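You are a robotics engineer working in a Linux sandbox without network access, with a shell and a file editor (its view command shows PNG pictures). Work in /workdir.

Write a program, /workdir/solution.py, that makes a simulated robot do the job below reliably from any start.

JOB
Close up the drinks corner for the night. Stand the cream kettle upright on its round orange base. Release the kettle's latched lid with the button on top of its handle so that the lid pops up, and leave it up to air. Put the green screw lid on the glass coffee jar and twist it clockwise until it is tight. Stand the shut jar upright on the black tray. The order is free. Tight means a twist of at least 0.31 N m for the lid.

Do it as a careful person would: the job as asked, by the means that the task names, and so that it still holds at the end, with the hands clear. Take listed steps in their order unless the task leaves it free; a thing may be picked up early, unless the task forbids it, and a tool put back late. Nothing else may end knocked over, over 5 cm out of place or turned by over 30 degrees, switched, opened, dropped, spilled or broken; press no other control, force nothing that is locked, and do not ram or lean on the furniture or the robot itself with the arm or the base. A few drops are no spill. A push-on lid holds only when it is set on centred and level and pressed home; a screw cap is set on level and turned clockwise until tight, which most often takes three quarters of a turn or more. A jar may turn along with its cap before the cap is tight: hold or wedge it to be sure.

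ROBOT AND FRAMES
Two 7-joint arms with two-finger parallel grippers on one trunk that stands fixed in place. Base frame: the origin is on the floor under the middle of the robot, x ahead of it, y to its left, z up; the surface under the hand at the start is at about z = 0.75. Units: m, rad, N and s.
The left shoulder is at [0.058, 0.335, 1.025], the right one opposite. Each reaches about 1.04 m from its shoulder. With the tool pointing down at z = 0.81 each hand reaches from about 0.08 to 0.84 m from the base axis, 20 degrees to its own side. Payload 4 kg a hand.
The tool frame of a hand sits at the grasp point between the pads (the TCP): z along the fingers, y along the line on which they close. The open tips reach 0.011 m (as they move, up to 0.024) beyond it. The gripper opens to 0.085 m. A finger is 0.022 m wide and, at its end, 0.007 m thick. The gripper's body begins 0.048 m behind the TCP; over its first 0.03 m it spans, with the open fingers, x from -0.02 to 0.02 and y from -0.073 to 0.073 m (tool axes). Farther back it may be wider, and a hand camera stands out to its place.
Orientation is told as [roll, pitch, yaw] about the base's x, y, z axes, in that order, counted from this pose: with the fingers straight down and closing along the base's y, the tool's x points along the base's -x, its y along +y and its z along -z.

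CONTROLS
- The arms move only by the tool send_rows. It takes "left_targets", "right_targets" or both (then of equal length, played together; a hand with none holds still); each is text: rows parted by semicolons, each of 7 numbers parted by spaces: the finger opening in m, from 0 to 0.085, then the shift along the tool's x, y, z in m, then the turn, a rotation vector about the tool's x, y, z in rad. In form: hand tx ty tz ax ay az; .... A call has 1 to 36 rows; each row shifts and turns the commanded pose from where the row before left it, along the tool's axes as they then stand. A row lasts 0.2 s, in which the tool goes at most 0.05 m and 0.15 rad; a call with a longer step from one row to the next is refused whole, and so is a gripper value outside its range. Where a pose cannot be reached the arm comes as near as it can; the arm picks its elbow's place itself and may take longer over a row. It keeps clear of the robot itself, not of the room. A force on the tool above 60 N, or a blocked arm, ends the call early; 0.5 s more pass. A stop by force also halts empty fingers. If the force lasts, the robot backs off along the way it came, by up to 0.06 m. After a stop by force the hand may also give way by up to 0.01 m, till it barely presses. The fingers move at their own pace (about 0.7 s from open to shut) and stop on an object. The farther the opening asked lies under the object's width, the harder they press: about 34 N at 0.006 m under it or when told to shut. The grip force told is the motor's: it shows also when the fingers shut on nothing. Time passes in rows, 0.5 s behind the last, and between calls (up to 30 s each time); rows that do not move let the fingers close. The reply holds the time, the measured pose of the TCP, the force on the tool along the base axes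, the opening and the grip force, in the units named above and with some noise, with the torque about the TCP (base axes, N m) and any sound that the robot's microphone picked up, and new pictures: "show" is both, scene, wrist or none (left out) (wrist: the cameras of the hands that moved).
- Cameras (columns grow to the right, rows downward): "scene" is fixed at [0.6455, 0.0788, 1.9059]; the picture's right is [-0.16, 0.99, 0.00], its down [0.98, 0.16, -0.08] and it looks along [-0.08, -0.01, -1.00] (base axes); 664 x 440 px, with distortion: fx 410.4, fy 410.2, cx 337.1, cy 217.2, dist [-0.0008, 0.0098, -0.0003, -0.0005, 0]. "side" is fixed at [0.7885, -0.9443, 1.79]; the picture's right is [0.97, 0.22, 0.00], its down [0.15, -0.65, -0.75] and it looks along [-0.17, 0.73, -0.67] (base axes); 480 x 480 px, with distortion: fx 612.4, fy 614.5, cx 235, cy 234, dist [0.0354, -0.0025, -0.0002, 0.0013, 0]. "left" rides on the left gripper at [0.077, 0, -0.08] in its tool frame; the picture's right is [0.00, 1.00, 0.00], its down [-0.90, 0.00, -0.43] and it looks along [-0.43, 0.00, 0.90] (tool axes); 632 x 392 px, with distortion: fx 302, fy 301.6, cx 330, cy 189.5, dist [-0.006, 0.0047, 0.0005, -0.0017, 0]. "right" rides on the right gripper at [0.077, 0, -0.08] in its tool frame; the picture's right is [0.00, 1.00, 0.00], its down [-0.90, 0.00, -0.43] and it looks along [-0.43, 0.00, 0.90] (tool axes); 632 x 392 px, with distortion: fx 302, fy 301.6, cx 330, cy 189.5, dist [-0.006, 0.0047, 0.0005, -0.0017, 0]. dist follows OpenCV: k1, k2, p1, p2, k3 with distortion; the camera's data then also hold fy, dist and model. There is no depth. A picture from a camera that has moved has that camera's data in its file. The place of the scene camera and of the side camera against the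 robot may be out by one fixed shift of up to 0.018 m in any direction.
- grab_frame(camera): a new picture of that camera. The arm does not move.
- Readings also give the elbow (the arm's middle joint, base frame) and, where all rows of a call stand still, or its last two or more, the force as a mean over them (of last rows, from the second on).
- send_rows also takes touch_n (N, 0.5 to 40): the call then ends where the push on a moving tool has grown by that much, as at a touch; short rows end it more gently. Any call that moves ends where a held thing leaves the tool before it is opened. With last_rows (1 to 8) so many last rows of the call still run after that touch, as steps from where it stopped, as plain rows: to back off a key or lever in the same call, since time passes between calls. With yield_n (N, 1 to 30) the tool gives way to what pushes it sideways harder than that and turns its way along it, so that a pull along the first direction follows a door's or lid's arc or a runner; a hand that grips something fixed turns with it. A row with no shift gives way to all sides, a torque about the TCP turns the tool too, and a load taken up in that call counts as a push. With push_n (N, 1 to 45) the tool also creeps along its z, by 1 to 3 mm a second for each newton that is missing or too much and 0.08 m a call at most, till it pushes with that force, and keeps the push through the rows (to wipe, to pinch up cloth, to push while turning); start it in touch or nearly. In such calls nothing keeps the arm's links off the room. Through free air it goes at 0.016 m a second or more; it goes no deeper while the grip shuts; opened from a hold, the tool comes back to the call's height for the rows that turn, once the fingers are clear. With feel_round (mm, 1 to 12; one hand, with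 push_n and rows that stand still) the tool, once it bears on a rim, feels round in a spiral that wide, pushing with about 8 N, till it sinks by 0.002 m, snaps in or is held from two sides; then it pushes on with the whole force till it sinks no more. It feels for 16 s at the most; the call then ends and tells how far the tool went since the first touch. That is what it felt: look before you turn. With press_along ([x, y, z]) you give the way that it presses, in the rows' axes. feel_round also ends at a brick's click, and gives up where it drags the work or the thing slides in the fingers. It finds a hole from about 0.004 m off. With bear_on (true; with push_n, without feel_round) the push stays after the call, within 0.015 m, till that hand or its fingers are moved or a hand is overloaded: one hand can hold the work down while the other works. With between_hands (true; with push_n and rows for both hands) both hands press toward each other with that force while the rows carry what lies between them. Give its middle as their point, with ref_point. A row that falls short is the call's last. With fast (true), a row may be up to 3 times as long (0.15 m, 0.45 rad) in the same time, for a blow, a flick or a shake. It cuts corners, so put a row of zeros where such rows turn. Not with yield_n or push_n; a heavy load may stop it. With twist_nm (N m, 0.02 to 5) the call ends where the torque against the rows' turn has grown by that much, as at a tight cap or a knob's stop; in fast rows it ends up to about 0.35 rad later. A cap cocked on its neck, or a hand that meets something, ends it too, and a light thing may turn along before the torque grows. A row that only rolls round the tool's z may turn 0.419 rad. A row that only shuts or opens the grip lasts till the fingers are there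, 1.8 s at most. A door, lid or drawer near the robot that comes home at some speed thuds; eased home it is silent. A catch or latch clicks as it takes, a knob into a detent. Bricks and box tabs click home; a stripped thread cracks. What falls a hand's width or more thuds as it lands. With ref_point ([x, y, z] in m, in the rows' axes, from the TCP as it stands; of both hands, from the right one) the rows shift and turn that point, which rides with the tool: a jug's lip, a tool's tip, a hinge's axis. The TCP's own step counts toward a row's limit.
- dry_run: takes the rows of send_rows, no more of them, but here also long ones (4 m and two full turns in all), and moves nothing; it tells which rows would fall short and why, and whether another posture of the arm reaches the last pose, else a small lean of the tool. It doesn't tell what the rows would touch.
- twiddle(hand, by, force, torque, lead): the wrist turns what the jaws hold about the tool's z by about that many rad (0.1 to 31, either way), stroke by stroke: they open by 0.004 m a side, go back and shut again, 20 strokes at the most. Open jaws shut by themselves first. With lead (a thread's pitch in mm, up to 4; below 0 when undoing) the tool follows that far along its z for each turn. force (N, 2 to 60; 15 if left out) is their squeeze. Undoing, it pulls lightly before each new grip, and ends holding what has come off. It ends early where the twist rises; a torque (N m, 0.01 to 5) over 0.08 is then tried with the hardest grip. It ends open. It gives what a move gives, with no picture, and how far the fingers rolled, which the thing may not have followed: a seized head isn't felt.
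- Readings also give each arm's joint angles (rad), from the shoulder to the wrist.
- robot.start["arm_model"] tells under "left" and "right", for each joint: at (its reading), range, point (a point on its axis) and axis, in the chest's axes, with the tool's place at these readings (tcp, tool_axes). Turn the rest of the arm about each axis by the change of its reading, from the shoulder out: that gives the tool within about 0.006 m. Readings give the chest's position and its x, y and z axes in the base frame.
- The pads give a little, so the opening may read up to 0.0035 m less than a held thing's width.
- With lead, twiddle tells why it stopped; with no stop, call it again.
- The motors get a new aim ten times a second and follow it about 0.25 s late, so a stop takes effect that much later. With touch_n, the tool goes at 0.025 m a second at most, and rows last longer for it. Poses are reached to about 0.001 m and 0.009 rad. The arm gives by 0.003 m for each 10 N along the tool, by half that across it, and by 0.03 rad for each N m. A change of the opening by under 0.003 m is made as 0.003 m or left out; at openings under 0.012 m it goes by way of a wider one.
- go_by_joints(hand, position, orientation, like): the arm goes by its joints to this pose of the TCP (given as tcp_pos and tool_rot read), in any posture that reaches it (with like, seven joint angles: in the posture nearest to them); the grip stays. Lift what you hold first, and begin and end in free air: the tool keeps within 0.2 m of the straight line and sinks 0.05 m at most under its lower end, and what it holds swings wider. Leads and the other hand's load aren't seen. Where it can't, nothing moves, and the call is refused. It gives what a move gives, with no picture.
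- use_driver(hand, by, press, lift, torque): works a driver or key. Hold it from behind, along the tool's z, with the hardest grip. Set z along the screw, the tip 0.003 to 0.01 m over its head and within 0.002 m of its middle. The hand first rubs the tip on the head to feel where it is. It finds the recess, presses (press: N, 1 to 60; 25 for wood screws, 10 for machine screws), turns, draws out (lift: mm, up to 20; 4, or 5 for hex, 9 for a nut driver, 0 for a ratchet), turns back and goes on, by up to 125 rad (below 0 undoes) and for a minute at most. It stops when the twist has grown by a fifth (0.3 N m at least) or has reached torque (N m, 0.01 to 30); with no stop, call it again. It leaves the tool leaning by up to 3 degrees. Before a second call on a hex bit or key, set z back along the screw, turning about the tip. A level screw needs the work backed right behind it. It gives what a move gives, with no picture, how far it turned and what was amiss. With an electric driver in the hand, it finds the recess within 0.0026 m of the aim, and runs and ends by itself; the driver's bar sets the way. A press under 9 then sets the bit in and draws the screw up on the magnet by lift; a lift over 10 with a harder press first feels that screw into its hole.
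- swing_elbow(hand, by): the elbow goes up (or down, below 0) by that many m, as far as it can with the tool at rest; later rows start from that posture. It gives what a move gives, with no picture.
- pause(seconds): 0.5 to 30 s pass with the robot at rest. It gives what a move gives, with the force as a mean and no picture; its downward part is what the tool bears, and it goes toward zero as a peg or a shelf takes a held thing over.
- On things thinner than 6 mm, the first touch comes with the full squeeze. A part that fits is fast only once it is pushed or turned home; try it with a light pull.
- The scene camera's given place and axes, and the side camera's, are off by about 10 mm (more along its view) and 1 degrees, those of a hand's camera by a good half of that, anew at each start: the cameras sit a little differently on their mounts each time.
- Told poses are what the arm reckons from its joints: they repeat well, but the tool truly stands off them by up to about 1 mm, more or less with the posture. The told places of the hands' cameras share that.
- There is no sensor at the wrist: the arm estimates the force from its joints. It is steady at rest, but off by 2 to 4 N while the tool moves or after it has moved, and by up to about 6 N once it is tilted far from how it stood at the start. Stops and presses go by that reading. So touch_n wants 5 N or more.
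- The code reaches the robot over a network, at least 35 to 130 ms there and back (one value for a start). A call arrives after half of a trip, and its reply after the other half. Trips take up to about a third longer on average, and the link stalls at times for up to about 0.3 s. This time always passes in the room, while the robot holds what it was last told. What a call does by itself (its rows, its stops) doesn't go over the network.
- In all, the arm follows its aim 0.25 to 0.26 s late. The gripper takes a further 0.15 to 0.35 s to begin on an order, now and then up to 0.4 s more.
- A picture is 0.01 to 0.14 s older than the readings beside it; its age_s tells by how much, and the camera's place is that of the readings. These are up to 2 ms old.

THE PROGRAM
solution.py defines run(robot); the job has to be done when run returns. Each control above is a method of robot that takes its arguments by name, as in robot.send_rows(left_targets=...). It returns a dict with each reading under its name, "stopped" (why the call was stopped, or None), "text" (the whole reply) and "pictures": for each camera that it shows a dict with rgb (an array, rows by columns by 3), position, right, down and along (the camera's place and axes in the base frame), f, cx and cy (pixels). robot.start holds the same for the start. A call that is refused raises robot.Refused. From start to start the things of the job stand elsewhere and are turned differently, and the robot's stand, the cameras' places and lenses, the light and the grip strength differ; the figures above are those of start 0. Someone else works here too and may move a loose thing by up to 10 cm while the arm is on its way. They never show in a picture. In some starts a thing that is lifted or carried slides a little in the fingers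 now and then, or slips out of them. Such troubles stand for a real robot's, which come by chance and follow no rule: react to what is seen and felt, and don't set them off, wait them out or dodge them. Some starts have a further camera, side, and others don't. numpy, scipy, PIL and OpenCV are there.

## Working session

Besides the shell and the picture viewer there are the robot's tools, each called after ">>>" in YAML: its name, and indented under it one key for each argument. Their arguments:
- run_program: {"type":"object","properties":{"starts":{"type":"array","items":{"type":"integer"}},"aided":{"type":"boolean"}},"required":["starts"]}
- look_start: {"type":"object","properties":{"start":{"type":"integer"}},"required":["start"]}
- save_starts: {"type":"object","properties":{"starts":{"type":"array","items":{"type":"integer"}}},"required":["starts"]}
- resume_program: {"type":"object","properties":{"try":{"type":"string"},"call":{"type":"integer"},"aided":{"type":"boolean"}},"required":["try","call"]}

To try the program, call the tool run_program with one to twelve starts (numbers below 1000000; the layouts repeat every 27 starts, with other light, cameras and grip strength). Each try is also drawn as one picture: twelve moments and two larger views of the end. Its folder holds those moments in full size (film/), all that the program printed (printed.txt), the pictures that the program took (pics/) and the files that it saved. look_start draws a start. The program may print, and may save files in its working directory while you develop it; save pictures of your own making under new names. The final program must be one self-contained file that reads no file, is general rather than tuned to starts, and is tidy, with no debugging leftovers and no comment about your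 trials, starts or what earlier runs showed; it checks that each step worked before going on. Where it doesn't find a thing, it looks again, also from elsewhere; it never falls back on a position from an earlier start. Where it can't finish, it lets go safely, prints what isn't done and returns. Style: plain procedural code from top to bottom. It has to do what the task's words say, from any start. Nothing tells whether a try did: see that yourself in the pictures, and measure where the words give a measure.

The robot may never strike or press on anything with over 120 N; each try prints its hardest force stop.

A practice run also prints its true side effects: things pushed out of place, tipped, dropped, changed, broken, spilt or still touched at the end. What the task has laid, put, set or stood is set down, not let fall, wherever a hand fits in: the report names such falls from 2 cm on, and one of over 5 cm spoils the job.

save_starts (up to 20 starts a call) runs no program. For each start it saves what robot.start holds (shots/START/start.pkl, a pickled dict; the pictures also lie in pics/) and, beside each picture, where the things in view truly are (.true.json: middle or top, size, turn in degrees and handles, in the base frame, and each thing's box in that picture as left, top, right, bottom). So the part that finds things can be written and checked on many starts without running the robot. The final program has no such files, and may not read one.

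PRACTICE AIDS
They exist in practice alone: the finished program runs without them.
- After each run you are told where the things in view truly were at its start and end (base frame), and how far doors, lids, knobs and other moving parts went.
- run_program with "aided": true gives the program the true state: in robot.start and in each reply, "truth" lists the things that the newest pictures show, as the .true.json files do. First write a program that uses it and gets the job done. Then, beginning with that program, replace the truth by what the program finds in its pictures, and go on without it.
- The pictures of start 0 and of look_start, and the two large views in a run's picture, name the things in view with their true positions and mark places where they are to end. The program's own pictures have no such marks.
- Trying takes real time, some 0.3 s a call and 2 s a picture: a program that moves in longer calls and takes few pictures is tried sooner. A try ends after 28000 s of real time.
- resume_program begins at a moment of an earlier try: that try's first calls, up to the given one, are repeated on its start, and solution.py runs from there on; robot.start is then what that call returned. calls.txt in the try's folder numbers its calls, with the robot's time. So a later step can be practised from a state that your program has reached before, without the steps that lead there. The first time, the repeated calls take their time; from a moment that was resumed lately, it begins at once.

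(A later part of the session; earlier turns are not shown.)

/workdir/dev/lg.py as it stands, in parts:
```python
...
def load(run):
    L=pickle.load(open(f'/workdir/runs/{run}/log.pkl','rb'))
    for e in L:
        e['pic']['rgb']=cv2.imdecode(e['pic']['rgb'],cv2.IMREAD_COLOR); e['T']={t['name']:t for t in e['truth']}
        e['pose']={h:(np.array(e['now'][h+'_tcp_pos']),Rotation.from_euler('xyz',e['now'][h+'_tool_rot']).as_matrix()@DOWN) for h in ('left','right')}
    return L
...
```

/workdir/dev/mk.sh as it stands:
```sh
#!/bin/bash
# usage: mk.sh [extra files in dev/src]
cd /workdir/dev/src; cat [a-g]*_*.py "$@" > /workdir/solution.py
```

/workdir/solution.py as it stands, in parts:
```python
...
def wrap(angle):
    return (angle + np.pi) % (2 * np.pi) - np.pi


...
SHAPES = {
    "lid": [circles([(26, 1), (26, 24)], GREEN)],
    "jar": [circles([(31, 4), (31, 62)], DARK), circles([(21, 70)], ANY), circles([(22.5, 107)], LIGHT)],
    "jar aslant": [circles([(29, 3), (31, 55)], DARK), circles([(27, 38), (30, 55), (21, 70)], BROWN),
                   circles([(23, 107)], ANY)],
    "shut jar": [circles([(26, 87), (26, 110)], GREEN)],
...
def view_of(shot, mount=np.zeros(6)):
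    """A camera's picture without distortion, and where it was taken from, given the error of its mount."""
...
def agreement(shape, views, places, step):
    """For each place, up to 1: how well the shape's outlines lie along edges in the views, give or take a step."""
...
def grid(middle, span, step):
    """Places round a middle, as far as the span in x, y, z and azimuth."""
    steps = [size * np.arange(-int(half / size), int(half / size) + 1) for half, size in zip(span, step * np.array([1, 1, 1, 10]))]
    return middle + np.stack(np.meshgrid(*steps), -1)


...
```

```bash
cd /workdir; dev/mk.sh; cat > dev/fl.py <<'E'
import sys,glob; sys.path[:0]=['/workdir/dev','/workdir']
from lg import *
import solution as Z
al=Z.along
for r in sorted(glob.glob('/workdir/runs/0[2-9]*/log.pkl')):
    r=r.split('/')[-2]
    if int(r[:3])<int(sys.argv[1]): continue
    L=load(r)
    for i,e in enumerate(L):
        if not(e['tag']=='sunk' and i and L[i-1]['tag']=='confirm kettle' and 'places' in e): continue
        k=e['places']['kettle']; p,R=e['pose']['left']; side=np.sign(R[:,2]@al(k[3]+np.pi/2)); B=np.array([al(k[3]),side*al(k[3]+np.pi/2)])
        v=Z.view_of(e['pic'],e['mount'])
        sh=Z.grid(np.zeros(4),[0.012,0.016,0,0],0.0005).reshape(-1,4); P=k+np.c_[sh[:,:2]@B,sh[:,3]]
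        s=Z.agreement(Z.SHAPES['button'],[v],P,0.0005); out=f"{r[:3]}_{r[9:]:4}{i:4} side{side:+.0f} h{1000*(p[2]-k[2]):.0f} w{1000*e['now']['left_grip_width']:.1f} fit{np.round(1000*sh[s.argmax(),:2],1)} {s.max():.2f}"
        def true(T):
            y=np.radians(T['electric kettle']['yaw']); b=np.array(T['kettle lid button']['centre']) if 'kettle lid button' in T else None
            c=np.array(T['electric kettle']['centre'])-0.0165*al(y)
            return np.round(1000*B@(c-k[:3])).astype(int),round(side*np.degrees(Z.wrap(y-k[3]))),None if b is None else np.round(1000*B@(b-k[:3]-0.0725*al(k[3]))).astype(int)
        if 'electric kettle' in e['T']: out+=' before %s %s %s'%true(L[i-1]['T'])+' after %s %s %s'%true(e['T'])
        print(out)
E
python3 dev/fl.py 29
```

```text
031_126   47 side+1 h89 w32.5 fit[-1.  1.] 0.63 before [0 0] -1 [ 0 -1] after [0 0] -1 [1 0]
031_129   45 side-1 h89 w31.5 fit[2.5 2.5] 0.67 before [-2 -1] 0 [-1 -1] after [1 1] -1 [1 1]
031_129   95 side-1 h90 w32.1 fit[1.5 2.5] 0.68 before [-1 -1] 0 [-1 -1] after [0 1] -1 [1 0]
031_129  129 side-1 h88 w32.1 fit[2. 4.] 0.62 before [ 1 -2] 0 [ 2 -2] after [1 0] 1 [1 2]
031_129  162 side-1 h88 w32.1 fit[2.  2.5] 0.63 before [ 1 -2] 0 [ 1 -2] after [0 0] 0 [2 0]
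031_129  191 side-1 h89 w30.9 fit[10.  2.] 0.69 before [ 1 -2] 0 [ 1 -1] after [4 2] 0 [7 3]
031_53    64 side-1 h89 w33.3 fit[-0.5 -1. ] 0.68 before [0 0] 0 [0 0] after [1 1] 0 [0 0]
031_61    46 side-1 h90 w32.4 fit[ 2.  -5.5] 0.71 before [-1 -1] -1 [ 0 -2] after [1 0] -1 [ 0 -1]
032_129    3 side-1 h84 w32.7 fit[-0.5  4. ] 0.67 before [-1 -1] 0 [-1 -1] after [-2  1] 0 [-1  2]
033_126   47 side+1 h82 w32.9 fit[-1.5  7. ] 0.66 before [ 0 -1] -1 [ 0 -1] after [-1  5] -1 [0 4]
033_126   57 side+1 h84 w32.9 fit[-1.5  4. ] 0.66 before [-1  0] 0 [-1  0] after [-1  2] 0 [-1  2]
033_129   45 side-1 h84 w32.7 fit[-2.  5.] 0.64 before [-1 -1] 0 [-1 -1] after [-1  1] 0 [-2  2]
033_53    48 side-1 h83 w33.6 fit[0.5 2. ] 0.72 before [1 0] 0 [1 0] after [1 2] 1 [1 4]
033_61    46 side-1 h83 w32.8 fit[ 0.  -4.5] 0.72 before [-1 -2] -1 [ 0 -4] after [-1  1] 0 [-1  1]
035_270   43 side+1 h82 w32.9 fit[-2.  2.] 0.71
035_271   44 side+1 h83 w32.8 fit[-9.5 -4. ] 0.17
035_272   52 side-1 h82 w32.9 fit[1. 4.] 0.71
035_272   86 side-1 h82 w32.4 fit[1.5 2.5] 0.69
035_273   58 side+1 h82 w32.8 fit[-3.   6.5] 0.62
035_274   51 side+1 h83 w32.4 fit[ 4.5 -0.5] 0.75
035_275   46 side-1 h83 w32.8 fit[2.5 0. ] 0.71
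035_283   40 side-1 h81 w32.8 fit[9.  0.5] 0.70
035_286   45 side-1 h83 w32.9 fit[-10.5   9. ] 0.54
035_289   44 side+1 h84 w32.9 fit[3.5 1.5] 0.76
035_294   48 side-1 h83 w32.8 fit[ 3.5 -4. ] 0.75
041_278   47 side+1 h84 w32.5 fit[ 4.5 -1. ] 0.74
041_281   50 side-1 h83 w32.8 fit[ 8.  -3.5] 0.65
041_282   45 side+1 h85 w32.4 fit[0.5 3.5] 0.72
041_284   44 side+1 h83 w32.8 fit[-8.  -7.5] 0.15
041_290   44 side-1 h83 w32.7 fit[2. 2.] 0.73
041_299   44 side-1 h83 w32.4 fit[-1.5  3.5] 0.58
041_300   44 side+1 h83 w32.8 fit[0.  4.5] 0.64
041_316   44 side+1 h85 w32.3 fit[-0.5 11.5] 0.60
041_321   47 side-1 h83 w33.2 fit[-2.  2.] 0.71
041_323   48 side-1 h83 w33.6 fit[-8.  9.] 0.60
041_323   84 side-1 h84 w33.6 fit[-7.5  9. ] 0.59
041_323  139 side-1 h83 w33.6 fit[-8. 10.] 0.59
041_323  177 side-1 h83 w33.6 fit[-9. 11.] 0.59
```

```bash
cd /workdir; wc -l dev/src/*; cat dev/src/f_kettle.py
```

```text
   98 dev/src/a_head.py
  149 dev/src/b_arm.py
  139 dev/src/c_move.py
  153 dev/src/d1_match.py
  183 dev/src/d2_look.py
  206 dev/src/e_jar.py
  280 dev/src/f_kettle.py
   79 dev/src/g_run.py
   21 dev/src/z_exp.py
   69 dev/src/z_log.py
   74 dev/src/z_truth.py
 1451 total
# ---------------------------------------------------------------- the kettle

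# The fingers take the handle's upright bar from the side, one through the loop. The hand is rolled so that
# the inner finger bears high on the bar and the outer one low: that lever keeps the full kettle level.
HANDLE_TILT, HANDLE_ROLL = 68, np.radians(36)
HANDLE_WIDTH = (BAR_THICK + PAD_WIDTH * np.sin(HANDLE_ROLL)) / np.cos(HANDLE_ROLL)
HANDLE_LEVER = PAD_WIDTH + HANDLE_WIDTH * np.tan(HANDLE_ROLL)      # the fingers' spread for each radian of roll
CARRY = TABLE + BASE_HEIGHT + PLUG_HEIGHT + 0.015
PULL_LIMIT = 0.04                   # how far the base may be drawn toward the robot


def on_tips(spot, R):
    """The pose in which the lowest corner of the shut fingers is at a spot."""
    return spot - R @ [-PAD_WIDTH / 2, 0, 0.0245], R


def handle_grip(kettle, side):
    R = aim(kettle[3] + side * np.pi / 2, HANDLE_TILT) @ spin(side * HANDLE_ROLL * UP)
    return shifted((kettle[:3] + BAR * along(kettle[3]) + 0.079 * UP, R), back=0.006)


def handle_approach(kettle, side):
    grip_pose = handle_grip(kettle, side)
    return [shifted(grip_pose, 0.07, 0.09), shifted(grip_pose, 0.07, 0.045), shifted(grip_pose, 0.07), grip_pose]


def kettle_conditions(side):
    p, R = handle_grip(np.zeros(4), side)
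    load = SimpleNamespace(weight=KETTLE_WEIGHT, radius=KETTLE_RADIUS, middle=R.T @ (0.06 * UP - p))
    return dict(opening=HANDLE_WIDTH, load=load, past=["kettle"])


def carry_poses(kettle, goal, side):
    """Lift, turn on the spot, go in a bow that keeps the handle from the things beside it, and lower."""
    begin = wrap(kettle[3] + side * np.pi / 2) - side * np.pi / 2
    places = [np.r_[kettle[:2], CARRY, a] for a in np.linspace(begin, goal[3], int(abs(goal[3] - begin) / 0.2) + 2)]
    way = goal[:2] - kettle[:2]
    bow = np.array([0.3 * way[0], min(way[1], 0.1)])
    for t in np.linspace(0, 1, int(np.linalg.norm(way) / 0.045) + 2)[1:]:
        places.append(np.r_[kettle[:2] + 2 * t * (1 - t) * bow + t * t * way, CARRY, goal[3]])
    return [handle_grip(place, side) for place in places + [goal]]


def seat_choices(base, side, most):
    """The least pull on the base that lets the shoulder bear the kettle there, and the places it then has."""
    for pull in np.arange(0, most + 0.001, 0.01):
        spot = base[:3] - pull * along(bearing("left", base)) + BASE_HEIGHT * UP
        headings = bearing("left", base) + np.radians(np.arange(-20, 21, 8) + (40 if side < 0 else -4))
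        goals = [np.r_[spot, heading - side * np.pi / 2] for heading in headings]
        rated = [(found[0][0], i) for i, goal in enumerate(goals)
                 if (found := routes("left", [handle_grip(goal, side)], **kettle_conditions(side)))]
        if rated:
            return pull, [goals[i] for _, i in sorted(rated)]
    return None, []


def carry_plan(kettle, seats):
    """The easiest (strain, side, pull, goal) for carrying the kettle from a place; None if there is none."""
    plans = []
    for side, (pull, goals) in seats.items():
        if goals and routes("left", handle_approach(kettle, side), **kettle_conditions(side)):
            for goal in goals[:3]:
                poses = handle_approach(kettle, side) + carry_poses(kettle, goal, side)
                if found := routes("left", poses, **kettle_conditions(side)):
                    plans.append((found[0][0] + 60 * pull, side, pull, goal))
                    break
    return min(plans, key=lambda plan: plan[0], default=None)


def turn_kettle(kettle, seats):
    """Pinch the handle from behind and slide the kettle round on the table to where it can be lifted."""
    def pinch(place, tilt, roll):
        return place[:3] + BAR * along(place[3]) + (0.122 - 0.0005 * tilt) * UP, aim(place[3] + np.pi, tilt) @ spin(roll * UP)

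    moves = [(pull, np.radians(angle)) for pull in (0, 0.06, 0.12, 0.18) for angle in range(-120, 121, 20)]
    for pull, angle in sorted(moves, key=lambda move: 10 * move[0] + abs(move[1]))[1:]:
        goal = kettle + np.r_[-pull * along(bearing("left", kettle)), angle]
        plan = carry_plan(goal, seats)
        if not plan or plan[0] - 60 * plan[2] > 1.5:
            continue
        places = [kettle + t * (goal - kettle) for t in np.linspace(0, 1, int(max(pull / 0.03, abs(angle) / 0.15)) + 2)]
        choices = [(0.01 * abs(tilt - 30), [shifted(pinch(kettle, tilt, roll), 0.07, rise) for rise in (0.04, 0)]
                    + [pinch(place, tilt, roll) for place in places])
                   for tilt, roll in ((45, 0), (25, 0), (0, 0), (0, np.pi), (-20, np.pi))]
        if poses := easiest("left", choices, opening=0.05, past=["kettle"]):
            break
    else:
        raise Setback("the kettle stands where it can't be taken")
    grip("left", 0.05)
    approach("left", poses, opening=0.05, past=["kettle"])
    confirm("kettle")
    reach("left", poses[1])
    reach("left", poses[2], step=0.01, touch_n=15)
    if grip("left", 0.0) < 0.012:
        raise Setback("the fingers missed the handle")
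    for pose in poses[3:]:
        reach("left", pose, step=0.008, turn=0.04)
    job.places["kettle"] = goal
    grip("left", 0.05)
    withdraw("left")


def pull_base(base, pull):
    """Draw the base a little toward the shoulder by its centre plug."""
    toward = -pull * along(bearing("left", base))

    def pinch(place, R):
        return place[:3] + (BASE_HEIGHT + 0.0015) * UP - R @ [-PAD_WIDTH / 2, 0, 0.0232], R

    choices = []
    for tilt in (38, 45, 55):
        for off in (0.0, -0.25, 0.25, -0.5, 0.5):
            p, R = pinch(base, aim(bearing("left", base) + off, tilt))
            choices.append((0.5 * abs(off) + 0.02 * abs(tilt - 45), [(p + rise * UP, R) for rise in (0.16, 0.11, 0.06, 0.0)] + [(p + toward, R)]))
    poses = easiest("left", choices, opening=0.055)
    if poses is None:
        raise Setback("the base lies out of reach")
    grip("left", 0.055)
    go_on("left", approach("left", poses, opening=0.055)[1:3], poses[1:3])
    confirm("base")
    p, R = poses[3]
    reach("left", (p + 0.015 * UP, R))
    slide("left", (p, R), step=0.004, touch_n=8)
    if grip("left", 0.0) > 0.01:
        reach("left", (job.aimed["left"][0] + toward, R), step=0.004)
        job.places["base"] = base + np.r_[toward, 0]
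    grip("left", 0.055)
    reach("left", shifted(job.aimed["left"], rise=0.17))


def cord_on(base):
    """The innermost point of a grey cord that the picture from above shows on the base's top; None if that is bare."""
    points, colours = rings(base[:3] + (BASE_HEIGHT + 0.003) * UP, np.arange(0.028, KETTLE_RADIUS, 0.002))
    colours = colours - np.median(colours, (0, 1))
    covered = (colours[..., 0] < -0.2) & (colours @ [1, 0, -1] < -0.4)
    if covered.sum() < 15:
        return None
    return points[covered][:5].mean(0)


def sweep_base(base, cord):
    """Push the cord outward off the base with the shut fingertips, held as steep as the arm's reach allows."""
    outward = unit((cord - base[:3]) * [1, 1, 0])
    begin, end = (base[:3] + radius * outward + BASE_HEIGHT * UP for radius in (apart(cord, base) - 0.013, BASE_RADIUS + 0.012))
    choices = []
    for tilt in (10, 18, 26, 34, 42):
        for off in (0.0, -0.5, 0.5):
            R = aim(bearing("left", base) + off, tilt)
            choices.append((0.04 * tilt + 0.3 * abs(off), [on_tips(spot, R) for spot in (begin + 0.14 * UP, begin + 0.07 * UP, begin, end)]))
    poses = easiest("left", choices, opening=0.0)
    if poses is None:
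        raise Setback("the cord on the base is out of reach")
    grip("left", 0.0)
    go_on("left", approach("left", poses, opening=0.0)[1:2], poses[1:2])
    confirm("base")
    reach("left", shifted(poses[2], rise=0.007))
    lower("left", 0.018, lag=0.0015)
    rise = pose_of("left")[0][2] - poses[2][0][2] + 0.0015
    reach("left", shifted(poses[2], rise=rise))
    slide("left", shifted(poses[3], rise=rise), step=0.004, touch_n=15)
    reach("left", shifted(job.aimed["left"], rise=0.17))


def take_kettle(kettle, side, onward):
    """Close the left hand on the handle and lift the kettle to the first of the onward poses."""
    poses = handle_approach(kettle, side)
    grip("left", OPEN)
    way = approach("left", poses + onward, **kettle_conditions(side))
    confirm("kettle")
    go_on("left", way[1:3], poses[1:3])
    grip("left", HANDLE_WIDTH + 0.009)
    reach("left", shifted(poses[3], 0.045), step=0.01)
    reach("left", poses[3], step=0.005, touch_n=12)
    grip("left", HANDLE_WIDTH - 0.0025)
    hold("left", "kettle")
    sunk("left")
    idle = job.now["left_wrist_force"][2]
    reach("left", onward[0], step=0.005)
    if idle - job.now["left_wrist_force"][2] < KETTLE_WEIGHT / 3:
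        raise Setback("the kettle did not come up with the hand")


def seat_kettle(seat):
    """Rest the kettle on top of the base's plug, well off centre, and then seek the spot where it sinks down over it."""
    offsets, heights = [-0.028 * along(bearing("left", seat[0])), np.zeros(3)], []
    offsets += [r * along(a + r * 50) for r, n in ((0.007, 6), (0.013, 10)) for a in np.arange(n) * 2 * np.pi / n]
    for offset in offsets:
        seated = trimmed("left", (seat[0] + offset, seat[1]))
        above = shifted(seated, rise=max([PLUG_HEIGHT, *heights[:1]]) + 0.009)
        reach("left", above, step=0.005)
        touched = lower("left", 0.036, lag=0.004)
        heights.append(pose_of("left")[0][2] - seated[0][2])
        if touched and 0.0065 < heights[0] - heights[-1] < 0.019:
            return
        reach("left", above, step=0.005)
        if not touched or not 0.003 < heights[0] < 0.025:
            break
    raise Setback("the kettle did not sink onto its base")


def unhook():
    """Let the kettle's whole weight down, open the fingers and draw them out of the handle."""
    lower("left", 0.012, lag=0.005)
    free = shifted(pose_of("left"), rise=-np.clip(sunk("left"), 0, 0.02))
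    job.holds["left"] = None
    grip("left", job.now["left_grip_width"] + 0.009)
    slide("left", free, step=0.005)
    withdraw("left")


def kettle_to_base():
    for turn in range(7):
        kettle = locate("kettle")
        base = job.places["base"] if kettle[2] > TABLE else locate("base")
        if turn < 3 and kettle[2] == TABLE and (cord := cord_on(base)) is not None:
            sweep_base(base, cord)
            continue
        job.base_home = base if job.base_home is None else job.base_home
        job.arms["left"].room = max(job.arms["left"].room, base[1] + BASE_RADIUS + 0.005)
        seats = {side: seat_choices(base, side, PULL_LIMIT - apart(base, job.base_home)) for side in (1, -1)}
        plan = carry_plan(kettle, seats)
        if plan is None:
            turn_kettle(kettle, seats)
        elif plan[2] > 0:
            pull_base(base, min(plan[2] + 0.005, PULL_LIMIT - apart(base, job.base_home)))
        else:
            break
    else:
        raise Setback("the arm can't carry the kettle as far as its base")
    _, side, _, goal = plan
    poses = carry_poses(kettle, goal, side)
    take_kettle(kettle, side, poses)
    carry("left", poses[:-1], poses[-1:], **kettle_conditions(side))
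    seat_kettle(poses[-1])
    job.places["kettle"] = goal
    unhook()
    if apart(locate("kettle"), base) > 0.018:
        raise Setback("the kettle stands askew on its base")
    print("The kettle stands on its base.")


def lid_is_up(kettle):
    """Whether the picture from above shows a dark inner wall and bluish water within a rim at or near the kettle's."""
    for place in grid(kettle, [0.0125, 0.0125, 0, 0], 0.002).reshape(-1, 4):
        water, wall, rim = rings(place[:3] + 0.144 * UP, (0.03, 0.041, 0.0485))[1]
        if np.median((rim - wall)[:, 0]) + np.median((water - rim) @ [-1, 0, 1]) > 0.4:
            return True
    return False


def press_button(kettle):
    """Press the button from beside the handle, clear of the lid's swing, and back off."""
    button, choices = kettle[:3] + BUTTON * along(kettle[3]) + BUTTON_HEIGHT * UP, []
    for side in (1, -1):
        for off in (0.0, 0.35):
            for tilt in (35, 45, 55, 65):
                pose = on_tips(button, aim(kettle[3] + side * (np.pi / 2 + off), tilt))
                choices.append((0.02 * abs(tilt - 45) + off, [shifted(pose, 0.05, 0.04), shifted(pose, rise=0.015), pose]))
    poses = easiest("left", choices, opening=0.0, past=["kettle"])
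    if poses is None:
        raise Setback("the lid's button is out of reach")
    grip("left", 0.0)
    approach("left", poses, opening=0.0, past=["kettle"])
    confirm("kettle")
    reach("left", shifted(poses[2], rise=0.008), step=0.015)
    slide("left", shifted(poses[2], rise=-0.01), step=0.002, touch_n=8)
    away = poses[2][0] + 0.03 * UP + 0.02 * along(kettle[3]), poses[2][1]
    slide("left", away, step=0.01)
    slide("left", shifted(away, 0.1, 0.03))


def pop_lid():
    if not lid_is_up(kettle := locate("kettle")):
        press_button(kettle)
    job.lid_room = True
    if not lid_is_up(locate("kettle")):
        raise Setback("the kettle's lid stayed down")
    print("The kettle's lid is up.")
```

```bash
cd /workdir; cat dev/src/a_head.py dev/src/c_move.py
```

```text
"""Close up the drinks corner: screw the coffee jar shut and stand it on the tray,
then stand the kettle on its base and pop its lid.

A thing's place is [x, y, z of its foot, azimuth]; a pose of a hand is (position, axes).
"""
from contextlib import suppress
from types import SimpleNamespace

import cv2
import numpy as np
from scipy.ndimage import maximum_filter
from scipy.optimize import least_squares
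from scipy.spatial.transform import Rotation

TABLE = 0.75
CLUTTER = 0.08                      # height of the small things that stand about

LID_RADIUS, LID_HEIGHT = 0.0265, 0.026
JAR_RADIUS, JAR_HEIGHT, SHUT_HEIGHT = 0.032, 0.108, 0.112
TRAY_HALF, TRAY_FLOOR, TRAY_RIM = np.array([0.161, 0.112]), 0.005, 0.021
BASE_RADIUS, BASE_HEIGHT, PLUG_HEIGHT = 0.069, 0.016, 0.013
KETTLE_RADIUS, KETTLE_HEIGHT, KETTLE_WEIGHT = 0.062, 0.147, 14.0
BAR, BAR_THICK = 0.0955, 0.0143     # the handle's upright bar: from the kettle's axis, thickness
BUTTON, BUTTON_HEIGHT = 0.075, 0.150
WIDTHS = {"lid": (0.047, 0.058), "jar": (0.055, 0.072), "kettle": (0.028, 0.043)}     # of the fingers on it

TIGHT = 0.65                        # N m put on the lid, well over the 0.31 asked
SHOULDER_LIMIT = 34.3               # N m that the shoulder still lifts, as shoulder_torque reckons
OPEN, PAD_WIDTH = 0.085, 0.022
CAMERA = np.array([0.077, 0.0, -0.08])
FINGERS_ROW = 225                   # below this row the fingers show in a hand camera's picture
UP = np.array([0.0, 0.0, 1.0])
DOWN = np.diag([-1.0, 1.0, -1.0])
REST = {"left": np.array([0.3, 0.3, 0, 1.2, 0, 1.4, 0]), "right": np.array([-0.4, 0.3, 0, 1.4, 0, 1.3, 0])}
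JOINT_COST = np.array([0.3, 0.3, 0.25, 0.3, 0.15, 0.2, 0.1])
OTHER = {"left": "right", "right": "left"}

job = SimpleNamespace()


class Setback(Exception):
    """A step did not work and has to be begun afresh."""


# ---------------------------------------------------------------- geometry

def unit(v):
    return v / np.linalg.norm(v, axis=-1, keepdims=True)


def along(azimuth):
    return np.array([np.cos(azimuth), np.sin(azimuth), 0.0])


def wrap(angle):
    return (angle + np.pi) % (2 * np.pi) - np.pi


def spin(vector):
    return Rotation.from_rotvec(vector).as_matrix()


def turn_of(R):
    return Rotation.from_matrix(R).as_rotvec()


def apart(a, b):
    """Level distance between two places."""
    return float(np.hypot(a[0] - b[0], a[1] - b[1]))


def bearing(hand, place):
    shoulder = job.arms[hand].shoulder
    return np.arctan2(place[1] - shoulder[1], place[0] - shoulder[0])


def aim(heading, tilt=0.0):
    """Tool axes: the fingers lean by tilt degrees from straight down toward heading, camera on top."""
    return spin(heading * UP) @ spin([0.0, -np.radians(tilt), 0.0]) @ DOWN @ spin(np.pi * UP)


def shifted(pose, back=0.0, rise=0.0):
    """The pose drawn back along the fingers and raised."""
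    return pose[0] - back * pose[1][:, 2] + rise * UP, pose[1]


def between(a, b, step, turn):
    """Poses in even steps from a (left out) to b."""
    twist = turn_of(a[1].T @ b[1])
    n = int(np.ceil(max(np.linalg.norm(b[0] - a[0]) / step, np.linalg.norm(twist) / turn, 1)))
    return [(a[0] + (b[0] - a[0]) * i / n, a[1] @ spin(twist * i / n)) for i in range(1, n + 1)]


def through(*poses):
    """The poses with enough others between them to be followed joint by joint."""
    return [poses[0]] + [pose for a, b in zip(poses, poses[1:]) for pose in between(a, b, 0.05, 0.22)]


# ---------------------------------------------------------------- moving

def pose_of(hand):
    turn = Rotation.from_euler("xyz", job.now[hand + "_tool_rot"]).as_matrix()
    return np.array(job.now[hand + "_tcp_pos"]), turn @ DOWN


def joints(hand):
    return np.array(job.now[hand + "_joint angles"])


def send(hand, rows, **guards):
    text = "; ".join(" ".join(f"{v:.5f}" for v in (job.opening[hand], *row)) for row in rows)
    job.now = job.robot.send_rows(**{hand + "_targets": text}, **guards)
    return bool(job.now["stopped"])


def slide(hand, goal, step=0.02, turn=0.1, **guards):
    """Move the tool straight to a pose; tell whether something stopped it."""
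    poses = [job.aimed[hand]] + between(job.aimed[hand], goal, step, turn)
    rows = [(*(a[1].T @ (b[0] - a[0])), *turn_of(a[1].T @ b[1])) for a, b in zip(poses, poses[1:])]
    stopped = any(send(hand, rows[i:i + 36], **guards) for i in range(0, len(rows), 36))
    job.aimed[hand] = pose_of(hand) if stopped or "push_n" in guards else goal
    return stopped


def reach(hand, goal, **how):
    """Slide to a pose where nothing should be in the way."""
    if slide(hand, goal, **how):
        raise Setback(f"the {hand} hand met something on its way")


def grip(hand, opening):
    """Set the fingers, wait till they rest and return their width."""
    job.opening[hand], width = opening, np.inf
    for rows in (6, 1, 1, 1):
        send(hand, np.zeros((rows, 6)))
        before, width = width, job.now[hand + "_grip_width"]
        if abs(width - before) < 0.0007 or abs(width - opening) < 0.001:
            break
    return width


def by_joints(hand, q, pose=None, split=True):
    """Go to a posture; where that is refused, in short stages, or in a straight line if it is near."""
    if pose is None:
        pose = tuple(v[0] for v in chain(job.arms[hand], q)[:2])
    if job.holds[hand]:
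        job.holds[hand].trail.append((joints(hand), job.aimed[hand]))
    angles = Rotation.from_matrix(pose[1] @ DOWN).as_euler("xyz")
    try:
        job.now = job.robot.go_by_joints(hand=hand, position=pose[0].tolist(), orientation=angles.tolist(), like=q.tolist())
    except job.robot.Refused:
        far = np.abs(q - joints(hand)).max()
        if far < 0.7:
            return reach(hand, pose)
        if not split:
            raise
        for stage in np.linspace(joints(hand), q, int(far / 0.35) + 2)[1:-1]:
            by_joints(hand, stage, split=False)
        return by_joints(hand, q, pose, split=False)
    arrived = not job.now["stopped"] and np.linalg.norm(pose_of(hand)[0] - pose[0]) < 0.008
    job.aimed[hand] = pose if arrived else pose_of(hand)
    if not arrived:
        raise Setback(f"the {hand} arm did not get where it was sent")


def nearest_first(hand, found):
    return [way for _, way in sorted(found, key=lambda f: f[0] + np.linalg.norm(JOINT_COST * (f[1][0] - joints(hand))))]


def free_path(hand, goal):
    """Postures that lead to a goal through free air: straight, or else by way of one posture to the side."""
    arm, here, opening = job.arms[hand], joints(hand), job.opening[hand]
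    least = min(0.01, clearance(hand, np.array([here, goal]), opening, at_work=False).min() - 0.003)
    scatter = job.random.normal(size=(400, 7)) * np.linspace(0, 0.8, 400)[:, None]
    for vias in np.split(((here + goal) / 2 + scatter).clip(arm.range[:, 0] + 0.15, arm.range[:, 1] - 0.15), 20):
        fine = np.concatenate([np.linspace(here, vias, 20), np.linspace(vias, goal, 20)])
        free = clearance(hand, fine.reshape(-1, 7), opening, at_work=False).reshape(40, -1).min(0) > least
        for via in vias[free & (vias[:, 3] > 0.4) & (vias[:, 1] > 0.1)]:
            stops = [here, goal] if np.allclose(via, (here + goal) / 2) else [here, via, goal]
            return [q for a, b in zip(stops, stops[1:])
                    for q in np.linspace(a, b, int(np.abs(JOINT_COST * (b - a)).max() / 0.25) + 2)[1:]]
    return None


def travel(hand, pose, found):
    """Go through free air to the pose at which the routes found begin; return the route that was taken up."""
    for way in nearest_first(hand, found)[:6]:
        if path := free_path(hand, way[0]):
            with suppress(job.robot.Refused):
                for q in path[:-1]:
                    by_joints(hand, q)
                by_joints(hand, way[0], pose)
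                return way
    raise Setback(f"the {hand} arm finds no free way")


def approach(hand, poses, **conditions):
    """Go to the first of the poses, in a posture from which the arm can go on through the rest; return that route."""
    return travel(hand, poses[0], routes(hand, poses, **conditions))


def go_on(hand, way, poses):
    for q, pose in zip(way, poses):
        by_joints(hand, q, pose)


def rest(hand):
    travel(hand, None, [(0.0, [REST[hand]])] * 3)


def carry(hand, poses, then, **conditions):
    """Take a held thing from the first of the poses, where it is, through the others."""
    poses = poses[:1] * 3 + poses
    ways = [way for _, way in routes(hand, poses + then, **conditions) if np.abs(way[0] - joints(hand)).max() < 0.3]
    if not ways:
        raise Setback(f"the {hand} arm can't go on from its posture")
    for q, pose in zip(ways[0], poses):
        if pose is not poses[0] or np.abs(q - joints(hand)).max() > 0.2:
            by_joints(hand, q, trimmed(hand, pose))


def lower(hand, most, lag=0.0025):
    """Lower a held thing in short steps till the hand stays behind its aim; tell whether it did."""
    for _ in range(int(most / 0.003)):
        slide(hand, shifted(job.aimed[hand], rise=-0.003))
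        if pose_of(hand)[0][2] - job.aimed[hand][0][2] > lag:
            return True
    return False


def withdraw(hand, back=0.07):
    """Draw the empty hand back along its fingers and up into free air."""
    clear = shifted(job.aimed[hand], back)
    slide(hand, clear, step=0.015)
    slide(hand, shifted(clear, rise=max(0.0, TABLE + 0.2 - clear[0][2])))
```

```bash
cd /workdir; cat dev/src/d2_look.py dev/src/g_run.py
```

```text
# ---------------------------------------------------------------- looking

# Height of the spot to look at, distance, and angle of the line of sight from the fingers.
VIEWS = {"lid": (LID_HEIGHT, 0.26, 0.28), "jar": (JAR_HEIGHT, 0.26, 0.19), "tray": (0.0, 0.5, 0.28),
         "base": (BASE_HEIGHT, 0.3, 0.28), "kettle": (KETTLE_HEIGHT, 0.27, 0.28)}
# Spots and headings from which the views together cover the table within reach.
SURVEY = [(0.40, 0.15, 0.0), (0.50, -0.08, -1.3), (0.52, 0.22, -1.3), (0.55, 0.08, -0.3), (0.68, 0.18, 0.0), (0.88, 0.28, 0.0)]
CLEAR = 0.38                        # the agreement at which a thing counts as seen


def picture(hand="left"):
    job.view = view_of(job.robot.grab_frame(camera=hand)["pictures"][hand], job.mount * (hand == "left"))
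    return job.view


def rings(middle, radii):
    """Points on level circles round a middle, and the logarithms of their colours in the latest picture."""
    points = middle + np.array([[radius * along(a) for a in np.arange(0, 6.25, 0.1)] for radius in radii])
    return points, sample(job.view.colours, pixels(job.view, points))


def shape_of(name):
    return "shut jar" if name == "jar" and job.capped else name


def view_pose(spot, heading, tilt, distance, angle=0.28):
    """The pose from which the hand's camera sees a spot clear of the fingers."""
    R = aim(heading, tilt)
    return spot - R @ (CAMERA + distance * np.array([-np.sin(angle), 0, np.cos(angle)])), R


def go_to_look(pose):
    try:
        travel("left", pose, [route for route in routes("left", [pose], job.opening["left"]) if route[0] < 1.0])
    except Setback:
        return False
    return True


def look_at(spot, heading, distance, angle=0.28):
    """Bring the left camera over a spot, as nearly straight above it as the arm manages; tell whether it got there."""
    return any(go_to_look(view_pose(spot, heading + off, np.degrees(angle) + lean, distance, angle))
               for lean in (0, 12, 24, 36) for off in (0.0, 0.5, -0.5))


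def survey():
    """Views of the whole table, each time from somewhat other places."""
    job.surveys += 1
    shifts = job.random.normal(size=(len(SURVEY), 3)) * [0.04, 0.04, 0.3] * (job.surveys > 1)
    return [picture() for x, y, heading in SURVEY + shifts if look_at(np.array([x, y, TABLE]), heading, 0.5)]


def guesses(name):
    """Where to look for a thing, and from how far round: where it was, and then wherever a new survey suggests."""
    yield job.places[name], 0.0
    yield job.places[name], 0.9
    for place in candidates(shape_of(name), survey()):
        yield place, 0.0


def locate(name, heading=None):
    """Find a thing and measure its place from straight above."""
    shape, (height, distance, angle) = shape_of(name), VIEWS[name]
    for guess, off in guesses(name):
        for _ in range(3):
            if not look_at(guess[:3] + height * UP, off + (bearing("left", guess) / 2 if heading is None else heading), distance, angle):
                break
            views = [picture()]
            place, score = search(shape, views, guess, 0.12)
            if score < CLEAR and (near := search(shape, views, guess, 0.024))[1] >= CLEAR:
                place, score = near
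            if score >= CLEAR:
                job.places[name] = place
            if apart(place, guess) < 0.025 and score >= CLEAR:
                return place
            if apart(place, guess) < 0.025 or score < CLEAR / 2:
                break
            guess = place
    raise Setback(f"the {name} is nowhere to be seen")


def glance(name):
    """Take one more look at a thing that the other arm may be hiding; if so, it keeps the place last measured."""
    known, (height, distance, angle) = job.places[name], VIEWS[name]
    if look_at(known[:3] + height * UP, bearing("left", known) / 2, distance, angle):
        place, score = search(name, [picture()], known, 0.12)
        if score >= CLEAR:
            job.places[name] = place
    return job.places[name]


def confirm(name):
    """Make sure, from where the hand is, that a thing still stands where it was measured."""
    known = job.places[name]
    place, score = fit(shape_of(name), [picture()], known, [0.025, 0.025, 0, 0.25 * (name == "kettle")])
    if score < CLEAR / 2 or apart(place, known) > 0.01 or abs(place[3] - known[3]) > 0.13:
        raise Setback(f"the {name} is no longer where it was")


def calibrate():
    """Look at the lid from all round to learn how the left camera sits on its mount."""
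    locate("jar")
    for _ in range(3):
        job.mount = np.zeros(6)
        lid, views, lids = locate("lid"), [], []
        for heading, tilt, distance, angle in ((-70, 16, 0.27, 0.28), (-30, 8, 0.18, 0.4), (0, 10, 0.38, 0.1), (20, 40, 0.3, 0.28),
                                               (70, 8, 0.18, 0.4), (90, 11, 0.3, 0.19), (110, 16, 0.27, 0.28)):
            if go_to_look(view_pose(lid[:3] + LID_HEIGHT * UP, np.radians(heading), tilt, distance, angle)):
                view = picture()
                place, score = search("lid", [view], lid, 0.024)
                if score >= CLEAR:
                    views.append(view)
                    lids.append(place)
        if len(views) >= 4:
            job.mount, misfit = mount_error(views, lids)
            if misfit < 3:
                return
    job.mount = np.zeros(6)


def take_stock():
    """Find all five things; one that is not found here is looked for again when its turn comes."""
    views = survey()
    if not views:
        raise Setback("the camera can't be brought over the table")
    for name in VIEWS:
        job.places[name], _ = search(name, views, candidates(name, views)[0], 0.016)


# ---------------------------------------------------------------- things in the hand

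def hold(hand, name):
    """Note how a thing sits in the fingers that have just closed on it."""
    job.holds[hand] = SimpleNamespace(name=name, place=job.places[name], pose=pose_of(hand), trail=[], look=None, slid=np.zeros(3))


def borne(hand):
    """The place of the held thing, had it not slid in the fingers."""
    held, (p, R) = job.holds[hand], pose_of(hand)
    turn = turn_of(R @ held.pose[1].T)[2]
    return np.r_[p + spin(turn * UP) @ (held.place[:3] - held.pose[0]), held.place[3] + turn]


def check_grip(hand, strict=True):
    """Make sure that the hand still has its thing and, if strict, that this sits in the fingers as it should."""
    name, width = job.holds[hand].name, job.now[hand + "_grip_width"]
    slack = job.now[hand + "_grasp_force"] < 5 and job.now[hand + "_wrist_force"][2] > -KETTLE_WEIGHT / 2
    if slack or width < 0.008:
        job.places[name] = np.r_[borne(hand)[:2], TABLE, borne(hand)[3]]
        if name != "kettle":        # a finger stays in the kettle's handle, even with the grip lost
            job.holds[hand] = None
        raise Setback(f"the {name} is not between the fingers")
    if strict and not WIDTHS[name][0] < width < WIDTHS[name][1]:
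        raise Setback(f"the {name} sits askew in the fingers")


def sunk(hand):
    """How far the held thing has sunk in the fingers since the first picture of it in this grip."""
    held, R, expected, views = job.holds[hand], pose_of(hand)[1], borne(hand), [picture(hand)]
    if held.name == "kettle":
        shifts = grid(np.zeros(4), [0.016, 0, 0.02, 0], 0.0005).reshape(-1, 4)
        places = expected + np.c_[shifts[:, :3] @ spin(-expected[3] * UP) + held.slid[2] * UP, shifts[:, 3]]
        scores = agreement(SHAPES["button"], views, places, 0.0005)
        place, score = places[scores.argmax()], scores.max()
    else:
        place, score = fit(shape_of(held.name), views, expected, [0.015, 0.015, 0.027, 0], 0.003)
    seen = R.T @ (place - expected)[:3]
    if score >= CLEAR:
        held.look = seen if held.look is None else held.look
        held.slid = R @ (seen - held.look)
    return -held.slid[2]


def trimmed(hand, pose, strict=True):
    """The pose that makes up for how the held thing has sunk in the fingers or, by spreading them, tipped."""
    check_grip(hand, strict)
    p, R = shifted(pose, rise=sunk(hand))
    if job.holds[hand].name == "kettle":
        tipped = (job.now[hand + "_grip_width"] - HANDLE_WIDTH + 0.001) / HANDLE_LEVER
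        R = R @ spin(-np.sign(R[2, 1]) * tipped * UP)
    return p, R


# ---------------------------------------------------------------- the job

def set_up(robot):
    job.robot, job.now, job.random = robot, robot.start, np.random.default_rng(0)
    job.arms = {hand: model_arm(robot.start, hand) for hand in OTHER}
    job.aimed = {hand: pose_of(hand) for hand in OTHER}
    job.opening, job.holds = dict.fromkeys(OTHER, OPEN), dict.fromkeys(OTHER)
    job.places, job.mount, job.surveys = {}, np.zeros(6), 0
    job.capped, job.lid_room, job.base_home = False, False, None


def retrace(hand):
    """Take the held thing back the way it came, to just over where it stood."""
    held = job.holds[hand]
    if held.trail:
        slide(hand, shifted(job.aimed[hand], rise=max(0.0, held.trail[-1][1][0][2] - job.aimed[hand][0][2])), step=0.01)
        for q, pose in held.trail[::-1]:
            by_joints(hand, q, trimmed(hand, pose, strict=False))
    over = trimmed(hand, shifted(held.pose, rise=0.015), strict=False)
    if over[0][2] < job.aimed[hand][0][2]:
        reach(hand, over, step=0.01)


def let_go(hand):
    """Set down what the hand holds, if possible where it was taken, and draw the hand back."""
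    with suppress(Setback, job.robot.Refused):
        if job.holds[hand]:
            retrace(hand)
    if held := job.holds[hand]:
        lower(hand, job.aimed[hand][0][2] - held.pose[0][2] + 0.015)
        if held.name == "kettle":
            return unhook()
    job.holds[hand] = None
    grip(hand, min(OPEN, job.now[hand + "_grip_width"] + (0.02 if hand == "right" else 0.012)))
    if job.aimed[hand][0][2] < TABLE + 0.19:
        withdraw(hand)


def clear_hands():
    """Set down what the hands hold and bring them into free air."""
    if job.holds["left"] and job.holds["left"].name == "lid":
        slide("left", shifted(job.aimed["left"], rise=max(0.0, TABLE + 0.2 - job.aimed["left"][0][2])))
    else:
        let_go("left")
    let_go("right")
    with suppress(Setback):
        rest("right")
    if job.holds["left"]:
        let_go("left")


def attempt(step):
    """Do a step, afresh after each setback; tell whether it got done."""
    for _ in range(5):
        try:
            step()
            return True
        except (Setback, job.robot.Refused) as trouble:
            print(f"Setback: {trouble}.")
            clear_hands()
    return False


def run(robot):
    set_up(robot)
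    attempt(lambda: rest("right"))
    if not attempt(take_stock):
        print("Not done: the whole job.")
        return
    attempt(calibrate)
    shut = attempt(close_jar)
    done = {"screwing the lid tight on the jar": shut,
            "standing the shut jar on the tray": shut and attempt(jar_to_tray),
            "standing the kettle on its base": attempt(kettle_to_base),
            "popping the kettle's lid": attempt(pop_lid)}
    attempt(lambda: rest("left"))
    for what, is_done in done.items():
        if not is_done:
            print(f"Not done: {what}.")
```

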